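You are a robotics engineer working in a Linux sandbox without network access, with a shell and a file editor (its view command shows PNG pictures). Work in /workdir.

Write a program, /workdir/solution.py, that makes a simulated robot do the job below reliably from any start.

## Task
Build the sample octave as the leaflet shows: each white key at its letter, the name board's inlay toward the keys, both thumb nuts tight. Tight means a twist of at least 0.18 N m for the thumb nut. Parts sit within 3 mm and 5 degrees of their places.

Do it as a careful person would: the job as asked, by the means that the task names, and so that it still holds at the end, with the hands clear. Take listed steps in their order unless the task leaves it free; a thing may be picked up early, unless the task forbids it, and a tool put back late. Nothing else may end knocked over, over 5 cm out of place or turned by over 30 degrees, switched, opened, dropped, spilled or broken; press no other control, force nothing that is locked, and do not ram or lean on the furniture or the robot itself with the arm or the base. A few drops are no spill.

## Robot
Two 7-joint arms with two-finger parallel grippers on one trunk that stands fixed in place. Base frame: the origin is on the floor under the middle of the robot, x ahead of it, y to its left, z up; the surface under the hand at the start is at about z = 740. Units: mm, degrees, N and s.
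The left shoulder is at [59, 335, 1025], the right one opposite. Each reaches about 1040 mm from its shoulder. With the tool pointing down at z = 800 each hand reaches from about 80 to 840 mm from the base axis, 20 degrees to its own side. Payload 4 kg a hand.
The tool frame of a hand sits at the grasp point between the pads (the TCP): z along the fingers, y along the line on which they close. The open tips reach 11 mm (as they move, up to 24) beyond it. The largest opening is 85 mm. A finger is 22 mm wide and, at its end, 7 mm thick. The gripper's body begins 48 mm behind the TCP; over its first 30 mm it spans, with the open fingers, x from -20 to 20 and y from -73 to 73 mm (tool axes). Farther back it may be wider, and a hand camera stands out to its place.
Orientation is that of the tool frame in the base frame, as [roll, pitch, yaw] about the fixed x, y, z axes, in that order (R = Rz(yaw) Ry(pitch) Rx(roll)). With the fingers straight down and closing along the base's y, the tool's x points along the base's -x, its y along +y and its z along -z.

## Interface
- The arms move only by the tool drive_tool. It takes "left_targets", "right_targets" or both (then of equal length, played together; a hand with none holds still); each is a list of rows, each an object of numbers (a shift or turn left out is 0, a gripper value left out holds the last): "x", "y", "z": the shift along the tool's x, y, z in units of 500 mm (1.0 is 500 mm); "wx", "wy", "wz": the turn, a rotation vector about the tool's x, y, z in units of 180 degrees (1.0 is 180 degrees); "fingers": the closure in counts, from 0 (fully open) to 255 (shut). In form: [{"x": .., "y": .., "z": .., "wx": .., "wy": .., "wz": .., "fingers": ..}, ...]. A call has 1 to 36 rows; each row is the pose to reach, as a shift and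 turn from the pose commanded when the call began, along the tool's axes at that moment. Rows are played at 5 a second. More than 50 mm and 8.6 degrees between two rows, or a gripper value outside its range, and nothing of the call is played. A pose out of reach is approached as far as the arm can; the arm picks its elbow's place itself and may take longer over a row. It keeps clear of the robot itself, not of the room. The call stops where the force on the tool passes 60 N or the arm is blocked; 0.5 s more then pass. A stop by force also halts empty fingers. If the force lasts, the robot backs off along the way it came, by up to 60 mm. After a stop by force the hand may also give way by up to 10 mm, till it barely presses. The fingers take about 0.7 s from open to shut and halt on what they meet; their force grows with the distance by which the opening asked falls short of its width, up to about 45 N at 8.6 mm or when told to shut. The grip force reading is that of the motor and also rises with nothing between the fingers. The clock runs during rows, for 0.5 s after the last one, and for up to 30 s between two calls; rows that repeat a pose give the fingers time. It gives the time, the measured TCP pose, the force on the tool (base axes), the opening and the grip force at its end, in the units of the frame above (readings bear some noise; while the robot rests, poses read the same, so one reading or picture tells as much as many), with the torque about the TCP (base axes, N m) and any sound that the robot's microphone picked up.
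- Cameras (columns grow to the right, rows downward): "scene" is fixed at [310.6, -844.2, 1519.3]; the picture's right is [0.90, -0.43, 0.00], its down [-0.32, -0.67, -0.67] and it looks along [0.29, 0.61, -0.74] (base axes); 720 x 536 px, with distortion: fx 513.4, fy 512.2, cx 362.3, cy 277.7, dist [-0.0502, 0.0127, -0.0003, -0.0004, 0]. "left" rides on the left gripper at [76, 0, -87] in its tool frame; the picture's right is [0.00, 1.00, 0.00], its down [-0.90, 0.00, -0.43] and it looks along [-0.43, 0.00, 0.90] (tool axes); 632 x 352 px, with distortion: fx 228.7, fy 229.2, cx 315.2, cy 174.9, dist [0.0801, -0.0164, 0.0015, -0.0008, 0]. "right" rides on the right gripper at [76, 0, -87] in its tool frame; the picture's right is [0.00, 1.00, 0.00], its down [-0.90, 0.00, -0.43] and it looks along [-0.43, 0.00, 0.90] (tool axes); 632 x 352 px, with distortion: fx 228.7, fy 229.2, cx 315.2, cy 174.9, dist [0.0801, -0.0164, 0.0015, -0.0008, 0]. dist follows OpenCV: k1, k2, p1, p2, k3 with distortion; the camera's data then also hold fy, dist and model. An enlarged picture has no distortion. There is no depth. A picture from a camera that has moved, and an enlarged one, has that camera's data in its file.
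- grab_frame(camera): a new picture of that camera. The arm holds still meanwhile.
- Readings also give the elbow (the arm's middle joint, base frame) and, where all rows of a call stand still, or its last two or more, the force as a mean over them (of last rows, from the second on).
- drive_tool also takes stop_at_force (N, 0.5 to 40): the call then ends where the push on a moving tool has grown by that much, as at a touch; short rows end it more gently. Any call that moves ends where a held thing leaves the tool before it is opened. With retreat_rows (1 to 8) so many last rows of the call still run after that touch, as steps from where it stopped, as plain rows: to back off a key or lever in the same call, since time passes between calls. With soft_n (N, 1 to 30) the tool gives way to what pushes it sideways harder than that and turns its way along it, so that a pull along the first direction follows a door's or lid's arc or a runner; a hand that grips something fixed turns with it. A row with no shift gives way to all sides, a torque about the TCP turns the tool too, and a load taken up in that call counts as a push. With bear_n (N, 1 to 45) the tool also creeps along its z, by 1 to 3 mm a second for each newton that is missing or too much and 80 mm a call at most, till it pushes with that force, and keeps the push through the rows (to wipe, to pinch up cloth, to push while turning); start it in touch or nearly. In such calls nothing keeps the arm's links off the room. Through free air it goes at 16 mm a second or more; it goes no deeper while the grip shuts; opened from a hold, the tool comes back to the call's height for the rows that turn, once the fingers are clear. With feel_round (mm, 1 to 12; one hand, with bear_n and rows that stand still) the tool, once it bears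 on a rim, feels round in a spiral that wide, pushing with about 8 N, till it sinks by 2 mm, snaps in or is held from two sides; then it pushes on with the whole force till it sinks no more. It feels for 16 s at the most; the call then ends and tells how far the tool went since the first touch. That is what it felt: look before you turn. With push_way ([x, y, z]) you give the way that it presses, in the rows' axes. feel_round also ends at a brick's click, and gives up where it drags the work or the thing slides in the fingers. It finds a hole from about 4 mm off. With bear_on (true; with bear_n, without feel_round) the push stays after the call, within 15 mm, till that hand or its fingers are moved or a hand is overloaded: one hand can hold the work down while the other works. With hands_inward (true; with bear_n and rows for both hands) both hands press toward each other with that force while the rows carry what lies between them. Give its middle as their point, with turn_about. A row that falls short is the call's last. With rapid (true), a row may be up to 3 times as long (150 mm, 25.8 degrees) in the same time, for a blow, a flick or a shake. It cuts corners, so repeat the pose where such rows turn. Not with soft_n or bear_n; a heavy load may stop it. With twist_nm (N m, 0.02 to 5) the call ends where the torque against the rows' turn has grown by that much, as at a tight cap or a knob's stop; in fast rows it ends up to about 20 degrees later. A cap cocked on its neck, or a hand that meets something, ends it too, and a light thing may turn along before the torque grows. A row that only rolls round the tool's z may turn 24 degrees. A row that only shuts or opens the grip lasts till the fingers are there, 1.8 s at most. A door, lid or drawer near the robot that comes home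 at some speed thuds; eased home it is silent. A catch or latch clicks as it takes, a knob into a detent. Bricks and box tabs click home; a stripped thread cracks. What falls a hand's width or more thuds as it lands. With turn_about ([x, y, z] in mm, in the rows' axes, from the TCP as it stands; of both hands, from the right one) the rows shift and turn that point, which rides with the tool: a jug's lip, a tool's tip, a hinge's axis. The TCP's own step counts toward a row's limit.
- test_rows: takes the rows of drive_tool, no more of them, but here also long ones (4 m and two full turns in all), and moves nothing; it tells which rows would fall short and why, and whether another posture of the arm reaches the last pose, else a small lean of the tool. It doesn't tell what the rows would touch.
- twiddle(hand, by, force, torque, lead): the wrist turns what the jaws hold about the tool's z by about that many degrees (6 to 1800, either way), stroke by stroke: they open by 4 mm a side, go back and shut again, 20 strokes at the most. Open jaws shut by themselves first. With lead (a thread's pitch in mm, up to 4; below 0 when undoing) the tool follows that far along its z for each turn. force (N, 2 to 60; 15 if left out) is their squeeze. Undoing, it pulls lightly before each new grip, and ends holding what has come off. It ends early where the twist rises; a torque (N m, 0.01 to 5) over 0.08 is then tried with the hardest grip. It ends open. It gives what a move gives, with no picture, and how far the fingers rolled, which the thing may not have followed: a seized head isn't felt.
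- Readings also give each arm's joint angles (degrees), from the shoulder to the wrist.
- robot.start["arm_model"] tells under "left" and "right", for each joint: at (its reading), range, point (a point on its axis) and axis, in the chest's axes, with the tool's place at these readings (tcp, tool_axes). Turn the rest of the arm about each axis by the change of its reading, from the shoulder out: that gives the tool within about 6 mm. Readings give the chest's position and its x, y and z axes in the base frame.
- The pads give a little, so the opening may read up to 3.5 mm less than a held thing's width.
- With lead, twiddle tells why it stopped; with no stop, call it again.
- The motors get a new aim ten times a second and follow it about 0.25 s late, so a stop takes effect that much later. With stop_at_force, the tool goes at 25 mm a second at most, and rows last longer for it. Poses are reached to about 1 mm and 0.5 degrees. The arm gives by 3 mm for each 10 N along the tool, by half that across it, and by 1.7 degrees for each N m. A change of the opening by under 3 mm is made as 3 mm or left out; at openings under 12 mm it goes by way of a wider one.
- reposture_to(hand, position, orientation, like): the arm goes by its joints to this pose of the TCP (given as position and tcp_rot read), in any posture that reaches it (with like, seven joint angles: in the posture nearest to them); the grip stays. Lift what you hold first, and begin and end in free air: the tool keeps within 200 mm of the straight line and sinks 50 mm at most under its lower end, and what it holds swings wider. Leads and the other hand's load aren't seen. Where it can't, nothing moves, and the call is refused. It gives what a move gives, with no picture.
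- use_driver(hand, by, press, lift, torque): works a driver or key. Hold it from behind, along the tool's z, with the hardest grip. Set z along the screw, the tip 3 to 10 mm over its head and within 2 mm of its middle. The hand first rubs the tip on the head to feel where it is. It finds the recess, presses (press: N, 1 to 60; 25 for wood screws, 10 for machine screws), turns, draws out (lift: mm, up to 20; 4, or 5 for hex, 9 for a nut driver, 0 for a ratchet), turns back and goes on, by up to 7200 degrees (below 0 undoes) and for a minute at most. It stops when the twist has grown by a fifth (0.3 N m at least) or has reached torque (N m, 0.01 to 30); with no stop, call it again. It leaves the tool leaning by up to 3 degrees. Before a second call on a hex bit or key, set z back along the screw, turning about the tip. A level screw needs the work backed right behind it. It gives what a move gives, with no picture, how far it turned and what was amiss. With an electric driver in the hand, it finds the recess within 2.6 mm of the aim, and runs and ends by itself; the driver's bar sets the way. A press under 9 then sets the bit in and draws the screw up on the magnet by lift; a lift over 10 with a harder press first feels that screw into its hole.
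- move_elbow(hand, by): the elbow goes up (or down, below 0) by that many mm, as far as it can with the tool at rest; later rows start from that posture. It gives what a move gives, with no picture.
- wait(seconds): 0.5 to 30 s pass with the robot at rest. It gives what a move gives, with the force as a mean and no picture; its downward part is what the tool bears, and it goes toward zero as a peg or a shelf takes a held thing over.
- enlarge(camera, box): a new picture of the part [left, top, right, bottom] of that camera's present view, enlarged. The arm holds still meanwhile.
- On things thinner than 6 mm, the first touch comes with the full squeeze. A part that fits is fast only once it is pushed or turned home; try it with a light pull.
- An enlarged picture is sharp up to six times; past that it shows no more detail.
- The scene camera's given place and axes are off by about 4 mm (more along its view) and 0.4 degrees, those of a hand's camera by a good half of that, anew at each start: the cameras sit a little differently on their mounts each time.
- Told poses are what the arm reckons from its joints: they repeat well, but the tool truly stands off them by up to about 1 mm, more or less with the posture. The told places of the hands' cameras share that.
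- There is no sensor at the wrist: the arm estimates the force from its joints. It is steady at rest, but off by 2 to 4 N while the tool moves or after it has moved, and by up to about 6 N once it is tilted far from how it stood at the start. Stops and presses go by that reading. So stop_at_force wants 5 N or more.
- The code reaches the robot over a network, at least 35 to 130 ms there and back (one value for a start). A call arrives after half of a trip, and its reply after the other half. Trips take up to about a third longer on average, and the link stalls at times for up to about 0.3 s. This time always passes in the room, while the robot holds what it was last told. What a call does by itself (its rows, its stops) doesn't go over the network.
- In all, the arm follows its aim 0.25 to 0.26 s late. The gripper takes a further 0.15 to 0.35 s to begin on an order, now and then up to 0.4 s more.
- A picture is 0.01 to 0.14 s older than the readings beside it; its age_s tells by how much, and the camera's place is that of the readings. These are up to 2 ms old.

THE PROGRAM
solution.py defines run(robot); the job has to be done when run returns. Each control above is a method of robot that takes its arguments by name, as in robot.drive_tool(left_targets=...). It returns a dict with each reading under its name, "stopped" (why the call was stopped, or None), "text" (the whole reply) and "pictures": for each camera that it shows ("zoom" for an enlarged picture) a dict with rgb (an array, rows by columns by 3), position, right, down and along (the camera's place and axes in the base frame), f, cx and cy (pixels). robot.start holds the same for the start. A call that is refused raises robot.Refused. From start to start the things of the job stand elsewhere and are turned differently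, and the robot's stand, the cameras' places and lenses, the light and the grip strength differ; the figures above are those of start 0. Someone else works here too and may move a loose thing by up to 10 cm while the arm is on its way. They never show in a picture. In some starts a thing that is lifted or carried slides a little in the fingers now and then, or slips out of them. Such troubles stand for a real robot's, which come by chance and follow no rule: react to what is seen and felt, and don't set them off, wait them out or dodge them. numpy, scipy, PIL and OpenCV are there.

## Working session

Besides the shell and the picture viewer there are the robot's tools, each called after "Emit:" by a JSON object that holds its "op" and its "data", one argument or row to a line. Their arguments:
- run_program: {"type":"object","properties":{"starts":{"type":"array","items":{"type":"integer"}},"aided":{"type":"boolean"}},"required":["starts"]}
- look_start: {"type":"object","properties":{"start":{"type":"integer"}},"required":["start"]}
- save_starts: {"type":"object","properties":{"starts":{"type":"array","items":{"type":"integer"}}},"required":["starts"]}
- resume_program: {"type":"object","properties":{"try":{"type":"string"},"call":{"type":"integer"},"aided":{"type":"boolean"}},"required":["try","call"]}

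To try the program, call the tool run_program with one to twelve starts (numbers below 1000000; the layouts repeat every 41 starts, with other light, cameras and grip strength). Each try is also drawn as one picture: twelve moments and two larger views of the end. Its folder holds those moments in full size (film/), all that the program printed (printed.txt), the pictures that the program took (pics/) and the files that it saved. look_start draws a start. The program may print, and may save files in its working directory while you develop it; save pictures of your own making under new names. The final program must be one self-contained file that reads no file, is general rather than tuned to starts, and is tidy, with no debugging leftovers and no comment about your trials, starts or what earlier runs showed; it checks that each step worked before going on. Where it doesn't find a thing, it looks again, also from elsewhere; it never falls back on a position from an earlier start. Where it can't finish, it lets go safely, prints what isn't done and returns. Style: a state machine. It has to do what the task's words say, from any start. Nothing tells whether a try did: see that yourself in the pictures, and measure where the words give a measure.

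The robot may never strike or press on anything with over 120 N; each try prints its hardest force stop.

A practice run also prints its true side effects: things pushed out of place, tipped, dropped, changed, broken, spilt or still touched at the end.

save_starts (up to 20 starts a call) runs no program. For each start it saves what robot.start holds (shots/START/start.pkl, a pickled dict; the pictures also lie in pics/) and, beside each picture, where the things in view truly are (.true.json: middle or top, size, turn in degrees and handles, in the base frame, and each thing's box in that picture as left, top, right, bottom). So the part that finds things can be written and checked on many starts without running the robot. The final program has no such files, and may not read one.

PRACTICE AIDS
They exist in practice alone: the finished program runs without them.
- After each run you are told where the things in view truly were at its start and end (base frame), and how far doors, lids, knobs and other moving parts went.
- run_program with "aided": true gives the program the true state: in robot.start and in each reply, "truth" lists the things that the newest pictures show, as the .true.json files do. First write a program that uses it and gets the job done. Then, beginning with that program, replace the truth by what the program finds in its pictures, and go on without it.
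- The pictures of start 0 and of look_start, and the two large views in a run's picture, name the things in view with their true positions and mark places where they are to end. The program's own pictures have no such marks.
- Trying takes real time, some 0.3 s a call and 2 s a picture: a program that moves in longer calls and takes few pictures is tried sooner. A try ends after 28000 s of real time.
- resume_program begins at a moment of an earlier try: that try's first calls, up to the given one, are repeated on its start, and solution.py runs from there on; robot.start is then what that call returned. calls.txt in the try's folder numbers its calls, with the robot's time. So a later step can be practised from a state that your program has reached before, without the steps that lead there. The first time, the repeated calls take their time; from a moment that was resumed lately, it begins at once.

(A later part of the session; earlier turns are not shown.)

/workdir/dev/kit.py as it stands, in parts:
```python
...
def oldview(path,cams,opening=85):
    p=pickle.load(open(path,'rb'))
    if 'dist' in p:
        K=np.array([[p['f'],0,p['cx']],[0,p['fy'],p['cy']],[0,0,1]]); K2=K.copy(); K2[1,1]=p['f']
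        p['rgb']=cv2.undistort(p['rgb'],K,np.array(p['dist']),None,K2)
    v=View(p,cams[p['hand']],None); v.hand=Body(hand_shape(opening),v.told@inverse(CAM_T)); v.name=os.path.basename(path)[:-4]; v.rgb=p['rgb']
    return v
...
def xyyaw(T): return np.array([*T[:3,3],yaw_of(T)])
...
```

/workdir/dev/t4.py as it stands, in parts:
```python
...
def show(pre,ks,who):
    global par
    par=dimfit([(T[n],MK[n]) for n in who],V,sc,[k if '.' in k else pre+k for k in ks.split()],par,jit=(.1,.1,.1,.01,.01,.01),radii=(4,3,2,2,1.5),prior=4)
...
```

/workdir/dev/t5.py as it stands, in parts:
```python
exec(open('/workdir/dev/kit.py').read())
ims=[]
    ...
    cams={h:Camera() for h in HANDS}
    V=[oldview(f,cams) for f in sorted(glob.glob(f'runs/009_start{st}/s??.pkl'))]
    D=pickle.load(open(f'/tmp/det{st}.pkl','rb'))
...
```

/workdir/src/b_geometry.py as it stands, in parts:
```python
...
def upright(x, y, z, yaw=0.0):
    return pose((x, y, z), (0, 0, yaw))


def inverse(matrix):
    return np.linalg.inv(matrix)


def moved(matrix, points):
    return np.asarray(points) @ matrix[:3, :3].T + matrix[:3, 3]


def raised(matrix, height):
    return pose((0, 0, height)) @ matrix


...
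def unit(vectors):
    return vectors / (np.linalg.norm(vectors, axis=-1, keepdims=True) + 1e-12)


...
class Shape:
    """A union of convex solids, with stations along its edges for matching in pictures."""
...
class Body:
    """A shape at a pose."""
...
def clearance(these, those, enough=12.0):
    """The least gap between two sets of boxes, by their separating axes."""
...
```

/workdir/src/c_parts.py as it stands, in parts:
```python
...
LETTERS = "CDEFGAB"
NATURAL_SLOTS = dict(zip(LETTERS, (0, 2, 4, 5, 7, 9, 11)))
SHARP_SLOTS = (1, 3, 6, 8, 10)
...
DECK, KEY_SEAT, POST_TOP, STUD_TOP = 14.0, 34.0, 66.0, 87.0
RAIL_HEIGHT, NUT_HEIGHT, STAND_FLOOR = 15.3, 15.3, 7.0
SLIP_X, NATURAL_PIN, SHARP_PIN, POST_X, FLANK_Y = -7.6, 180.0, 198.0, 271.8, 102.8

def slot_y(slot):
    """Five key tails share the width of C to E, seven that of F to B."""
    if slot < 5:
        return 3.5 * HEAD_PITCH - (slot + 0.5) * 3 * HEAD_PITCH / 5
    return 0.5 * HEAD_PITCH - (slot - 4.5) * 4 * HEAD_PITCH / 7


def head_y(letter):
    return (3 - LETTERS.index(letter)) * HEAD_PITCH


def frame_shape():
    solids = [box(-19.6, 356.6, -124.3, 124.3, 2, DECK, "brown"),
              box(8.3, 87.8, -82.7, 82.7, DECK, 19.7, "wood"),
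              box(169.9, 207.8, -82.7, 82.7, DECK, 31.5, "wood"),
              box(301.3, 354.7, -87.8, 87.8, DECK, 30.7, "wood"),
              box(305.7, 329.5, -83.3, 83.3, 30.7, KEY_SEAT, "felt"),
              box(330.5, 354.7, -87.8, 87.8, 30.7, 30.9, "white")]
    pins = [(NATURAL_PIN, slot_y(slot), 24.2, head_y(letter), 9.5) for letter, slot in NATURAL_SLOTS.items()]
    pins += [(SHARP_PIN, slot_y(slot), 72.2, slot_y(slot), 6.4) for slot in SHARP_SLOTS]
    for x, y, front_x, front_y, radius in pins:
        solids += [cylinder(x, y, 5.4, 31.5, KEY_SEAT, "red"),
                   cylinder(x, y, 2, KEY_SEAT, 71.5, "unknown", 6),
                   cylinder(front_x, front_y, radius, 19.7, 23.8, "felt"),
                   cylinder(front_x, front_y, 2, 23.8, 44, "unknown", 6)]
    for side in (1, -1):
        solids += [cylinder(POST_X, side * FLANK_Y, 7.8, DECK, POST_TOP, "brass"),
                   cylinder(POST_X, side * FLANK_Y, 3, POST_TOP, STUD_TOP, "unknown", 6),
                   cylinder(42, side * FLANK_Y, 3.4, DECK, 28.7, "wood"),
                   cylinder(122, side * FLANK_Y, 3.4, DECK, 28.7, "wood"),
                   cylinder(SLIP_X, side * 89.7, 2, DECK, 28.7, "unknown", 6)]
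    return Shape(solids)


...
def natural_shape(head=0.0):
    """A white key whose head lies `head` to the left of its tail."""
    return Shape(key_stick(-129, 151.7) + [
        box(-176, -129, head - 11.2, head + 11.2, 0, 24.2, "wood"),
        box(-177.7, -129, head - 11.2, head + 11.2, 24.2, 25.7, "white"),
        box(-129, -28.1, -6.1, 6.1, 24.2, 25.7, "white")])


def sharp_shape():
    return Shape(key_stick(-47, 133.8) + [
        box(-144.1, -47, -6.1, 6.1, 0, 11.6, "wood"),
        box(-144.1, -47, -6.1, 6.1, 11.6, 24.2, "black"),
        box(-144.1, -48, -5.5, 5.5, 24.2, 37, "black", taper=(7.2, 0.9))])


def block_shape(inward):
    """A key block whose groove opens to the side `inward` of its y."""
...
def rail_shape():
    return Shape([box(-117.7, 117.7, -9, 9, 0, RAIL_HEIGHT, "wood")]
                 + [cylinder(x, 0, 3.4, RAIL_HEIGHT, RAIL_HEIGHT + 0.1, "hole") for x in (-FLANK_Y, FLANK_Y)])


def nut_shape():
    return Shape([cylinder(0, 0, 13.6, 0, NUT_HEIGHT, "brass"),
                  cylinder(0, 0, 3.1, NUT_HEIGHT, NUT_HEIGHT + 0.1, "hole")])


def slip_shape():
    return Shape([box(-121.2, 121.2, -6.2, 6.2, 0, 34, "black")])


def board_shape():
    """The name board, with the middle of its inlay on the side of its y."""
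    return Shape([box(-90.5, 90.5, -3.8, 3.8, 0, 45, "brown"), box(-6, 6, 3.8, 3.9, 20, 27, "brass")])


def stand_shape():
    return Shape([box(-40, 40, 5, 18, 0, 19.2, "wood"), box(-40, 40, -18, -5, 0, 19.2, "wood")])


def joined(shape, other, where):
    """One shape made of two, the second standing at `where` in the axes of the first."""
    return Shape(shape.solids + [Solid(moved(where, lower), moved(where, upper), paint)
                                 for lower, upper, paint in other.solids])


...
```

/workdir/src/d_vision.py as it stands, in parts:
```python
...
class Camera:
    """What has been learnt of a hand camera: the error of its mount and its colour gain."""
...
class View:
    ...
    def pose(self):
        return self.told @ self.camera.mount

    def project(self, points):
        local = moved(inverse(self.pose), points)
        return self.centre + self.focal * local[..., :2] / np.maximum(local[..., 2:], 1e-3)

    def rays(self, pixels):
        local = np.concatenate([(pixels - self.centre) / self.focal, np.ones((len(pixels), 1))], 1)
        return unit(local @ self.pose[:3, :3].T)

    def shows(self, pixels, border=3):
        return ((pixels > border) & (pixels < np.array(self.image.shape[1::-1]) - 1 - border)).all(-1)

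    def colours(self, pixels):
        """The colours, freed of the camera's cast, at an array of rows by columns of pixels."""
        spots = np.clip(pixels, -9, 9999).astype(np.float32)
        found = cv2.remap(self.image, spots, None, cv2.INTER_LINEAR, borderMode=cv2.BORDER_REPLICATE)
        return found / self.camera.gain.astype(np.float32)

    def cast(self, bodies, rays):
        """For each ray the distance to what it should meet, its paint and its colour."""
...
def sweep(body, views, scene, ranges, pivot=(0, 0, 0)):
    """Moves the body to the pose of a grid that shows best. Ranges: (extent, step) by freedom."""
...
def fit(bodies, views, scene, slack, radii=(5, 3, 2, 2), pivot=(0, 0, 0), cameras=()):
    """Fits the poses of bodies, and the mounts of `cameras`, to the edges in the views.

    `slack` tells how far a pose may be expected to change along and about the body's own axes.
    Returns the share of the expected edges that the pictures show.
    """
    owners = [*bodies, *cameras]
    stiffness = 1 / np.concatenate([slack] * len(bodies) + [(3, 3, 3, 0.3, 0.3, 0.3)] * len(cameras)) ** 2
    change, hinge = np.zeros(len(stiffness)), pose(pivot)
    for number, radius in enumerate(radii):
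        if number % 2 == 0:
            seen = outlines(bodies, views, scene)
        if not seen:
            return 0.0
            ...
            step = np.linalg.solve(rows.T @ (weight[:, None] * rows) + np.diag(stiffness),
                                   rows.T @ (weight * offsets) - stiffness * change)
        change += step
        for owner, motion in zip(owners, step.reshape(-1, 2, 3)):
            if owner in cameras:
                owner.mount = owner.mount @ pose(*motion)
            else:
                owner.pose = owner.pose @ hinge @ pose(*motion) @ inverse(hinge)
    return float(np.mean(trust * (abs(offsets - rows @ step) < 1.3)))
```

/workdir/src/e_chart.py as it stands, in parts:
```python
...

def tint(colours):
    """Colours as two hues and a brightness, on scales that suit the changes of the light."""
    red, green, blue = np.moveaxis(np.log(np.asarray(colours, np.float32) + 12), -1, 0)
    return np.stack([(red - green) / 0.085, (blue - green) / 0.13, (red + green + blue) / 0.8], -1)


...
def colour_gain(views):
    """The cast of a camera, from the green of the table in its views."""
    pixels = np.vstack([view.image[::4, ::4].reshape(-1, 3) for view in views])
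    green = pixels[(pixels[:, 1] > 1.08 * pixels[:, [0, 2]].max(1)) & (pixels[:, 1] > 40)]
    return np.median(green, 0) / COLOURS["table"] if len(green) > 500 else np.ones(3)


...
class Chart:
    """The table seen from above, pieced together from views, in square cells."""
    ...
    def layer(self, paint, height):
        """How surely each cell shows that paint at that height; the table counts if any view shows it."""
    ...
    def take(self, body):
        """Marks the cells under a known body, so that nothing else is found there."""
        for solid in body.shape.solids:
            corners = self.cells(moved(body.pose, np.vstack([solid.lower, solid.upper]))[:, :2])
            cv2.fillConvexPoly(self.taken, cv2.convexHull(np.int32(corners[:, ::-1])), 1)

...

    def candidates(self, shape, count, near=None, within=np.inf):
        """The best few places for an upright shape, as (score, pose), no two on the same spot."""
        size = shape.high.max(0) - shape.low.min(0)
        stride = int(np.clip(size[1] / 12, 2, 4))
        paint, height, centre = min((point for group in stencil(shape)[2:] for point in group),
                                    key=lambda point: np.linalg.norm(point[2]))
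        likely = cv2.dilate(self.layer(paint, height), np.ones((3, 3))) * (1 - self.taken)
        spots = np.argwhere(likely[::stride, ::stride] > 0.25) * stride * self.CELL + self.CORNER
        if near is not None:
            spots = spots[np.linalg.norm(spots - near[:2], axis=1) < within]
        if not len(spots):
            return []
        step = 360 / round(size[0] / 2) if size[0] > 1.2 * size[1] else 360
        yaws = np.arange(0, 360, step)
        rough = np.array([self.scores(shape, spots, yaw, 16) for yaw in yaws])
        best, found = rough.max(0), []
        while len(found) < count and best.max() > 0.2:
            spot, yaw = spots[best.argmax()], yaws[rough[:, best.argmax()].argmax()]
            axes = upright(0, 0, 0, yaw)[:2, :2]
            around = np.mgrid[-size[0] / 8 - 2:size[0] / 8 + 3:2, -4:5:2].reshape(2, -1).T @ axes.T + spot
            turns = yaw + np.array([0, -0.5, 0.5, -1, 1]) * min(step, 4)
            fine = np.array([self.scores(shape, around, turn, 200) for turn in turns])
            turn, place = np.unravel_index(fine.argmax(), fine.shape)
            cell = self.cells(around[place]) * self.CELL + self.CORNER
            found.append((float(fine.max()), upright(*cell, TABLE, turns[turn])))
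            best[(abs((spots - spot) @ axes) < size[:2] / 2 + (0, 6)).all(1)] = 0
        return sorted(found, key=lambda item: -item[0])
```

View /tmp/m.png

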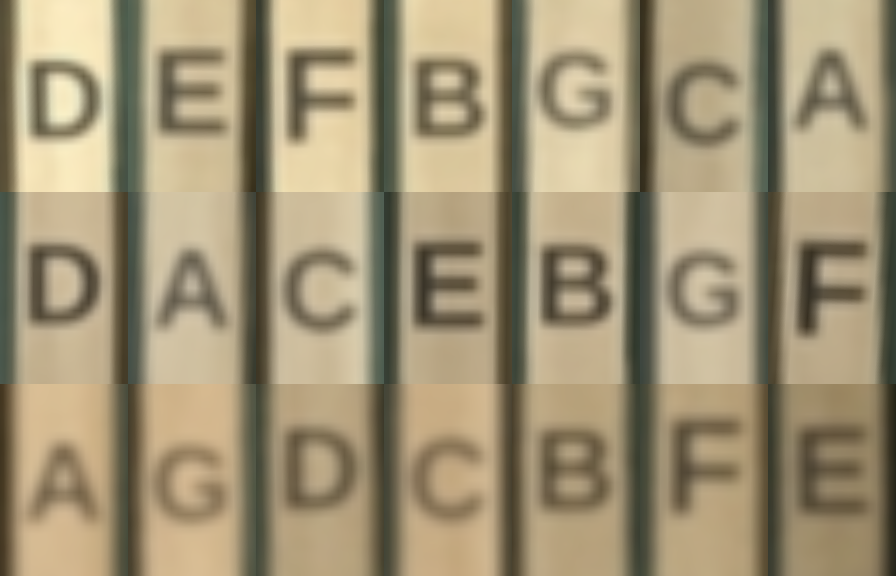

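```bash
cd /workdir && python3 - <<'EOF'
s=open('src/d_vision.py').read()
s=s.replace("""    Returns the share of the expected edges that the pictures show.
""","""    Returns the share of the expected edges that show, lengthwise or crosswise, whichever is less.
""")
s=s.replace("""    return float(np.mean(trust * (abs(offsets - rows @ step) < 1.3)))
""","""    shown = trust * (abs(offsets - rows @ step) < 1.4)
    lengthwise = np.concatenate([abs(one.body.shape.stations[one.index, 1, 0]) > 0.7 for one in seen])
    return float(min(shown.mean(), *((shown[part].sum() + 2) / (part.sum() + 2) for part in (lengthwise, ~lengthwise))))
""")
s+='''

def preference(this, that, points, views, scene):
    """Votes, at these points in the room, for one body (above 0) or for another in its stead."""
    votes = 0.0
    for view in views:
        pixels = view.project(points)
        pixels = pixels[view.shows(pixels)]
        if len(pixels):
            (_, paint, one), (_, _, other) = (view.cast([body, *scene], view.rays(pixels)) for body in (this, that))
            contrast = ((one - other) ** 2).sum(1)
            level = ((view.colours(pixels[None])[0] - other) * (one - other)).sum(1) / (contrast + 1)
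            votes += (np.clip(level, 0, 1) - 0.5)[(contrast > 40 ** 2) & (paint > 0)].sum()
    return votes
'''
open('src/d_vision.py','w').write(s)
s=open('src/e_chart.py').read()
s+='''
    def find(self, shape, count, scene, either_way=False):
        """Up to `count` bodies of this shape that stand on the table, the best shown first."""
        rated = []
        for score, place in self.candidates(shape, count + 3):
            trials = [Body(shape, place @ upright(0, 0, 0, yaw)) for yaw in (0, 180)[:1 + either_way]]
            shown = [settle(body, self.views, scene, 12) for body in trials]
            rated.append((score * max(shown), trials[int(np.argmax(shown))]))
        found = []
        for rating, body in sorted(rated, key=lambda item: -item[0]):
            if rating > LEAST_RATING and len(found) < count and all(
                    clearance(body.boxes(), other.boxes()) > -3 for other in found):
                found.append(body)
                self.take(body)
        return found

    def room(self):
        """The cells of the table that bear nothing but known bodies and lie well off its edges."""
        known = cv2.dilate(self.taken, np.ones((13, 13), np.uint8))
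        clear = cv2.medianBlur(np.uint8(self.layer("table", 0) > 0.5) | known, 5)
        return cv2.erode(clear, np.ones((13, 13), np.uint8))

    def leaflets(self):
        """A tall box for each large white sheet that stands on the table."""
        white = (self.layer("white", 0) + self.layer("black", 0) > 0.5) & (self.layer("table", 0) < 0.5)
        white = cv2.morphologyEx(np.uint8(white) & (1 - self.taken), cv2.MORPH_CLOSE, np.ones((5, 5)))
        count, labels = cv2.connectedComponents(cv2.morphologyEx(white, cv2.MORPH_OPEN, np.ones((21, 21))))
        found = []
        for label in range(1, count):
            if self.layer("white", 0)[labels == label].mean() > 0.4:
                cells = np.argwhere(labels == label)
                (x, y), size, yaw = cv2.minAreaRect(np.float32(cells * self.CELL + self.CORNER))
                length, width = np.array(size) / 2 - LEAFLET_LEAN
                found.append(Body(Shape([box(-length, length, -width, width, 0, 300, "unknown")]),
                                  upright(x, y, TABLE, yaw)))
        return found


def settle(body, views, scene, extent):
    """Fits a body that stands on the table within `extent` of its pose; returns how well it shows."""
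    sweep(body, views, scene, {0: (extent, 2), 1: (min(extent, 6), 2), 5: (2, 1)})
    return fit([body], views, scene, ON_TABLE)


ROUND_BACK = [(2, 4), (-0.8, 4.1), (-3, 2.8), (-3.8, 0), (-3, -2.8), (-0.8, -4.1), (2, -4)]
STROKES = {
    "A": [[(-3.8, -4.6), (0, 4.3), (3.8, -4.6)], [(-2.5, -1.9), (2.5, -1.9)]],
    "B": [[(-3.4, 0.2), (1.5, 0.2), (3.3, 2.2), (1.8, 4.2), (-3.4, 4.2), (-3.4, -4.2), (2, -4.2),
           (3.7, -2), (1.5, 0.2)]],
    "C": [[(3.6, 2.4), *ROUND_BACK, (3.6, -2.4)]],
    "D": [[(-3.4, 4.2), (1, 4.1), (3.1, 2.5), (3.7, 0), (3.1, -2.5), (1, -4.1), (-3.4, -4.2), (-3.4, 4.2)]],
    "E": [[(3.8, 4.5), (-3.3, 4.5), (-3.3, -4.5), (3.8, -4.5)], [(-3.3, 0), (3.4, 0)]],
    "F": [[(3.8, 5), (-3.2, 5), (-3.2, -5.4)], [(-3.2, -0.3), (3.6, -0.3)]],
    "G": [[(3.4, 2.6), *ROUND_BACK, (3.7, -2.8), (3.7, -0.4), (0.6, -0.4)]],
}


def letter_scores(key, views):
    """How much the letter on a white key, and the side that its head stands out to, suit each name."""

    def patches(middle, half_length, half_width):
        """The brightness of the key's top, four samples a mm, from the two best views."""
        x, y = np.meshgrid(np.arange(half_length, -half_length, -0.25),
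                           np.arange(half_width, -half_width, -0.25), indexing="ij")
        points, centre = moved(key.pose, np.dstack([x, y, 0 * x]) + middle), moved(key.pose, middle)
        clear = [view for view in views if view.shows(view.project(centre), 12)
                 and view.cast([], unit(centre - view.pose[:3, 3])[None])[1][0] > 0]
        clear.sort(key=lambda view: np.linalg.norm(view.pose[:2, 3] - centre[:2]))
        return [view.colours(view.project(points)).mean(2) for view in clear[:2]]

    letters, heads = patches((57, 0, 24.2), 11, 6), patches((-152, 0, 25.7), 15, 22)
    scores = np.zeros(len(LETTERS))
    for index, letter in enumerate(LETTERS):
        glyph = np.ones((56, 38), np.float32)
        cv2.polylines(glyph, [np.int32(np.array(line) * (4, -4) + (19, 28)) for line in STROKES[letter]], False, 0, 6)
        glyph = cv2.GaussianBlur(glyph, (0, 0), 2.5)
        scores[index] += max((cv2.matchTemplate(patch, glyph, cv2.TM_CCOEFF_NORMED).max() for patch in letters),
                             default=0)
        head = abs(np.arange(22, -22, -0.25) - head_offset(letter)) < 11.2
        scores[index] += max((np.corrcoef(patch.mean(0), head)[0, 1] for patch in heads), default=0)
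    return scores
'''
s=s.replace('''
def tint(''','''
ON_TABLE = (5, 5, 0.01, 0.001, 0.001, 2)
LEAST_RATING = 0.2
LEAFLET_LEAN = 20


def tint(''',1)
s=s.replace("    def candidates(self, shape, count, near=None, within=np.inf):","    def candidates(self, shape, count):")
s=s.replace("""        if near is not None:
            spots = spots[np.linalg.norm(spots - near[:2], axis=1) < within]
""","")
open('src/e_chart.py','w').write(s)
s=open('src/c_parts.py').read()
s=s.replace('''def frame_shape():''','''def head_offset(letter):
    return head_y(letter) - slot_y(NATURAL_SLOTS[letter])


def frame_shape():''')
s+='''

# spots: where to grip, as x along the part and the height of its top there, the best first.
# depths: how far the fingers reach down its sides. give: how far keys may yield to a finger.
Kind = namedtuple("Kind", "name width spots depths spare give")
NATURAL = Kind("white key", 12.2, ((-42, 25.7), (-65, 25.7), (-90, 25.7)), (13, 8.5), 14, 0)
SHARP = Kind("sharp", 11, ((-62, 37), (-85, 37)), (11,), 14, 0)
RAIL = Kind("stop rail", 18, ((25, 15.3), (-25, 15.3), (50, 15.3), (-50, 15.3)), (12.5,), 14, 0)
NUT = Kind("thumb nut", 27, ((0, 15.3),), (12,), 14, 0)
BLOCK = Kind("key block", 36.6, ((22, 71), (2, 65), (-18, 62)), (24, 16), 14, 0)
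SLIP = Kind("key slip", 12.6, ((30, 34), (-30, 34), (55, 34), (-55, 34)), (9,), 14, 11)
BOARD = Kind("name board", 7.6, ((15, 45), (-15, 45), (40, 45), (-40, 45)), (20,), 18, 0)
FRAME = Kind("frame", 38, ((0, 31.5), (40, 31.5), (-40, 31.5)), (13,), 16, 0)


class Part(Body):
    """A part of the kit, with the poses in the frame's axes that are right for it."""

    def __init__(self, name, kind, shape, seats):
        super().__init__(shape, None)
        self.name, self.kind, self.seats = name, kind, seats
        self.tries = 0


def kit():
    """The parts in the order of the leaflet."""

    def naturals(letters):
        return [Part(f"key {letter}", NATURAL, natural_shape(head_offset(letter)),
                     [upright(NATURAL_PIN, slot_y(NATURAL_SLOTS[letter]), KEY_SEAT)]) for letter in letters]

    def sharps(slots):
        return [Part(f"sharp {SHARP_SLOTS.index(slot) + 1}", SHARP, sharp,
                     [upright(SHARP_PIN, slot_y(slot), KEY_SEAT)]) for slot in slots]

    sharp, nut = sharp_shape(), nut_shape()
    return [*naturals("CDE"), *sharps(SHARP_SLOTS[:2]), *naturals("FGAB"), *sharps(SHARP_SLOTS[2:]),
            Part("stop rail", RAIL, rail_shape(), [upright(POST_X, 0, POST_TOP, yaw) for yaw in (90, -90)]),
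            *(Part(f"{hand} thumb nut", NUT, nut,
                   [upright(POST_X, SIDE[hand] * FLANK_Y, POST_TOP + RAIL_HEIGHT, yaw) for yaw in range(0, 360, 45)])
              for hand in HANDS),
            *(Part(f"{name} key block", BLOCK, block_shape(-side), [upright(BLOCK_X, side * FLANK_Y, DECK)])
              for name, side in (("bass", 1), ("treble", -1))),
            Part("key slip", SLIP, slip_shape(), [upright(SLIP_X, 0, DECK, yaw) for yaw in (90, -90)]),
            Part("name board", BOARD, board_shape(), [upright(BLOCK_X + 70, 0, DECK + 47, 90)])]
'''
s=s.replace("SLIP_X, NATURAL_PIN, SHARP_PIN, POST_X, FLANK_Y = -7.6, 180.0,","SLIP_X, BLOCK_X, NATURAL_PIN, SHARP_PIN, POST_X, FLANK_Y = -7.6, 88.5, 180.0,")
open('src/c_parts.py','w').write(s)
EOF
cat > src/f_bench.py <<'EOF'


# ------------------------------------------------------------------------------------- bench

class Bench:
    """What is known of the table: the frame with all that is built on it, and the loose things."""

    def __init__(self):
        self.frame = Part("frame", FRAME, frame_shape(), [])
        self.to_do = kit()
        self.built = []
        self.stand = None
        self.leaflets = []
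        self.chart = None
        self.room = None

    def loose(self):
        return [part for part in self.to_do if part.pose is not None]

    def bodies(self, *without):
        known = [self.frame, *self.loose(), self.stand, *self.leaflets]
        return [body for body in known if body is not None and body not in without]

    def boxes(self, *without):
        return np.vstack([body.boxes() for body in self.bodies(*without)])

    def has_room(self, body):
        """Whether the table lies under all of the body, free of unknown things."""
        low, high = body.shape.low.min(0), body.shape.high.max(0)
        x, y = np.meshgrid(np.linspace(low[0], high[0], 9), np.linspace(low[1], high[1], 3))
        cells = self.chart.cells(moved(body.pose, np.stack([x, y, 0 * x], -1))[..., :2])
        return bool(self.room[cells[..., 0], cells[..., 1]].all())

    def build_on(self, part, seat):
        self.to_do.remove(part)
        self.built.append((part, seat))
        self.frame.shape = joined(self.frame.shape, part.shape, seat)

    def find_frame(self, views):
        self.chart = Chart(views)
        found = self.chart.find(self.frame.shape, 1, [])
        self.frame.pose = found[0].pose if found else None
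        return bool(found)

    def find_parts(self, views):
        """Finds anew all that is still to be built in; what doesn't show is left without a pose."""
        self.chart, self.stand = Chart(views), None
        self.chart.take(self.frame)
        for part in self.to_do:
            part.pose = None
        self.leaflets = []
        for kind in (NATURAL, SHARP, RAIL, BLOCK, SLIP, BOARD, NUT):
            parts = [part for part in self.to_do if part.kind is kind]
            if parts:
                {NATURAL: self.find_naturals, BLOCK: self.find_blocks,
                 BOARD: self.find_board}.get(kind, self.find_alike)(parts)
        self.leaflets = self.chart.leaflets()
        self.room = self.chart.room()

    def find_alike(self, parts):
        for part, body in zip(parts, self.chart.find(parts[0].shape, len(parts), self.bodies())):
            part.pose = body.pose

    def find_naturals(self, parts):
        found = self.chart.find(natural_shape(), len(parts), self.bodies())
        columns = [LETTERS.index(part.name[-1]) for part in parts]
        scores = np.array([letter_scores(body, self.chart.views)[columns] for body in found])
        for row, column in zip(*linear_sum_assignment(-scores.reshape(len(found), len(parts)))):
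            parts[column].pose = found[row].pose

    def find_blocks(self, parts):
        """The blocks differ only in the side of their grooves."""
        found = self.chart.find(parts[0].shape, len(parts), self.bodies(), either_way=True)
        mouths = [(x, y, z) for x in (68, 70, 72) for y in (-16, -14, 14, 16) for z in (80, 83, 86)]
        scores = np.zeros((len(found), len(parts)))
        for (row, body), (column, part) in itertools.product(enumerate(found), enumerate(parts)):
            side = np.sign(part.seats[0][1, 3])
            scene = self.bodies() + [other for other in found if other is not body]
            scores[row, column] = preference(Body(part.shape, body.pose), Body(block_shape(side), body.pose),
                                             moved(body.pose, mouths), self.chart.views, scene)
            scores[row, column] += 2 * side * np.sign(moved(inverse(self.frame.pose), body.pose[:3, 3])[1])
        for row, column in zip(*linear_sum_assignment(-scores)):
            parts[column].pose = found[row].pose

    def find_board(self, parts):
        """The name board stands in its stand or on the table; its inlay tells its front."""
        board, stand = parts[0], stand_shape()
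        for body in self.chart.find(joined(stand, board.shape, upright(0, 0, STAND_FLOOR)), 1, self.bodies()):
            self.stand, board.pose = Body(stand, body.pose), raised(body.pose, STAND_FLOOR)
        if board.pose is None:
            self.find_alike(parts)
        if board.pose is not None and self.inlay_votes(board, self.chart.views) < 0:
            board.pose = board.pose @ upright(0, 0, 0, 180)

    def inlay_votes(self, board, views):
        faces = [(x, y, z) for x in (-3, 0, 3) for y in (-3.9, 3.9) for z in (22, 23.5, 25)]
        return preference(board, Body(board.shape, board.pose @ upright(0, 0, 0, 180)),
                          moved(board.pose, faces), views, self.bodies(board))
EOF
cat > dev/t6.py <<'EOF'
exec(open('/workdir/dev/kit.py').read())
_p=preference
def preference(*a):
    v=_p(*a); print('pref',round(v,1),end=' '); return v
for st in map(int,sys.argv[1:]):
    cams={h:Camera() for h in HANDS}
    V=[oldview(f,cams) for f in sorted(glob.glob(f'runs/009_start{st}/s??.pkl'))]
    for h in HANDS: cams[h].gain=colour_gain([v for v in V if v.camera is cams[h]])
    t=time.time(); B=Bench(); B.find_frame(V)
    fit([B.frame],V,[],(1,1,.01,.001,.001,1),cameras=list(cams.values()))
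    B.find_parts(V); print('\nstart',st,round(time.time()-t,1),'leaflets',[(xyyaw(b.pose),b.shape.high[0]) for b in B.leaflets])
    print(' '.join(f"{p.name}:{'-' if p.pose is None else xyyaw(p.pose)[[0,1,3]].round().astype(int)}" for p in B.to_do))
    for p in B.to_do:
        if p.kind is NATURAL and p.pose is not None:
            s=letter_scores(p,V); k=LETTERS.index(p.name[-1]); print(p.name[-1],round(s[k],2),round(s[k]-np.delete(s,k).max(),2),end=' | ')
    print()
EOF
python3 dev/t6.py 0 3 5 8 16
```

```text
pref 32.2 pref -32.2 pref -12.9 pref 12.9 pref -5.9 
start 0 23.4 leaflets [(array([1028.8 ,  -76.06,  740.  ,   85.43]), array([189.73, 170.67, 300.  ])), (array([925., 604., 740.,  90.]), array([ 38.,  39., 300.])), (array([907., 721., 740.,  90.]), array([ 25.,   5., 300.])), (array([1107.,  726.,  740.,   90.]), array([ 78.,  71., 300.]))]
key C:[589 202   2] key D:[ 568 -238    0] key E:[ 580 -481    1] sharp 1:[ 664 -275    1] sharp 2:[579 131  -2] key F:[ 660 -360   -1] key G:[648  86   2] key A:[656 281  -1] key B:[ 666 -329    0] sharp 3:[669 328   0] sharp 4:[ 703 -407    1] sharp 5:[670 238   0] stop rail:[ 539 -589   -3] left thumb nut:[ 773 -517   -6] right thumb nut:[ 690 -545   -6] bass key block:[528 383  10] treble key block:[ 552 -528  180] key slip:[659 449 178] name board:[ 790  385 -164]
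C 1.94 0.41 | D 1.93 0.33 | E 1.92 0.2 | F 1.95 0.44 | G 1.92 0.13 | A 1.91 0.64 | B 1.94 0.33 | 
pref -23.5 pref 23.4 pref 9.4 pref -9.4 pref -10.0 
start 3 18.2 leaflets [(array([1050., -100.,  740.,    0.]), array([140., 202., 300.])), (array([982., 650., 740.,  90.]), array([126.,  42., 300.])), (array([1132.,  683.,  740.,   90.]), array([129.,  46., 300.]))]
key C:[733 144   0] key D:[ 712 -282    0] key E:[ 680 -514   -1] sharp 1:[ 723 -469    1] sharp 2:[632 188   5] key F:[ 688 -415    0] key G:[ 684   51 -178] key A:[708 232  -1] key B:[ 691 -375   -1] sharp 3:[ 686 -330   -1] sharp 4:[731 275   2] sharp 5:[726  96   1] stop rail:[ 843 -638 -177] left thumb nut:[ 702 -567   -6] right thumb nut:[ 883 -547   -5] bass key block:[590 347  -6] treble key block:[ 565 -585   -1] key slip:[613 408   4] name board:[ 827  365 -180]
C 1.94 0.42 | D 1.94 0.29 | E 1.91 0.21 | F 1.94 0.43 | G 1.92 0.15 | A 1.91 0.65 | B 1.94 0.32 | 
pref 6.9 pref -6.9 pref 24.7 pref -24.7 pref -2.3 
start 5 22.8 leaflets [(array([1042., -101.,  740.,    0.]), array([138., 201., 300.])), (array([980., 648., 740.,  90.]), array([126.,  42., 300.])), (array([1132.,  682.,  740.,   90.]), array([132.,  48., 300.]))]
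key C:[708 159  -1] key D:[ 685 -273    1] key E:[ 698 -510    0] sharp 1:[ 684 -314    0] sharp 2:[716 104   0] key F:[ 793 -424    3] key G:[687  69   0] key A:[ 769  239 -178] key B:[ 690 -372    1] sharp 3:[ 716 -465    0] sharp 4:[716 194   0] sharp 5:[668 296   2] stop rail:[ 686 -628    0] left thumb nut:[ 748 -570   -2] right thumb nut:[ 973 -475   -1] bass key block:[556 350  -3] treble key block:[ 611 -564    5] key slip:[550 399   0] name board:[869 372 150]
C 1.95 0.44 | D 1.94 0.3 | E 1.94 0.22 | F 1.54 0.09 | G 1.91 0.15 | A 1.94 0.61 | B 1.95 0.33 | 
pref -3.3 pref 3.2 pref 9.2 
start 8 19.3 leaflets [(array([1036.,  -67.,  740.,   90.]), array([189., 158., 300.])), (array([925., 609., 740.,   0.]), array([ 41.,  39., 300.])), (array([907., 727., 740.,  90.]), array([ 25.,   5., 300.])), (array([1108.,  731.,  740.,   90.]), array([ 77.,  72., 300.]))]
key C:[660 207   0] key D:[ 584 -237   -2] key E:[ 729 -471    3] sharp 1:[ 671 -283    0] sharp 2:[631 157   3] key F:[ 660 -360    1] key G:[666 106   0] key A:[777 282 178] key B:[ 662 -325    0] sharp 3:[ 649 -422    0] sharp 4:[721 320  -1] sharp 5:[671 240   0] stop rail:[ 672 -590    5] left thumb nut:[ 807 -530   -6] right thumb nut:[ 743 -528   -1] bass key block:- treble key block:[ 543 -529    3] key slip:[600 429   1] name board:[ 855  383 -163]
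C 1.95 0.42 | D 1.95 0.3 | E 1.93 0.22 | F 1.96 0.45 | G 1.91 0.14 | A 1.94 0.66 | B 1.95 0.33 | 
pref 29.0 pref -29.0 pref -19.2 pref 19.2 pref -10.0 
start 16 20.8 leaflets [(array([957., 723., 740.,  90.]), array([ 51.,  57., 300.])), (array([1055.,   32.,  740.,   90.]), array([194., 131., 300.]))]
key C:[653 301   0] key D:[ 710 -130   -2] key E:[ 629 -371   -1] sharp 1:[ 687 -322   -1] sharp 2:[718 338  -1] key F:[ 692 -271    0] key G:[708 217  -1] key A:[696 382  -1] key B:[ 712 -229    0] sharp 3:[689 426  -3] sharp 4:[ 737 -181   -2] sharp 5:[718 254   0] stop rail:[ 600 -478  174] left thumb nut:[ 817 -462   -4] right thumb nut:[ 823 -396   -2] bass key block:[574 495   0] treble key block:[ 610 -422    0] key slip:[654 549   2] name board:[917 486 166]
C 1.93 0.38 | D 1.94 0.27 | E 1.92 0.19 | F 1.94 0.41 | G 1.91 0.13 | A 1.91 0.6 | B 1.95 0.33 | 
```

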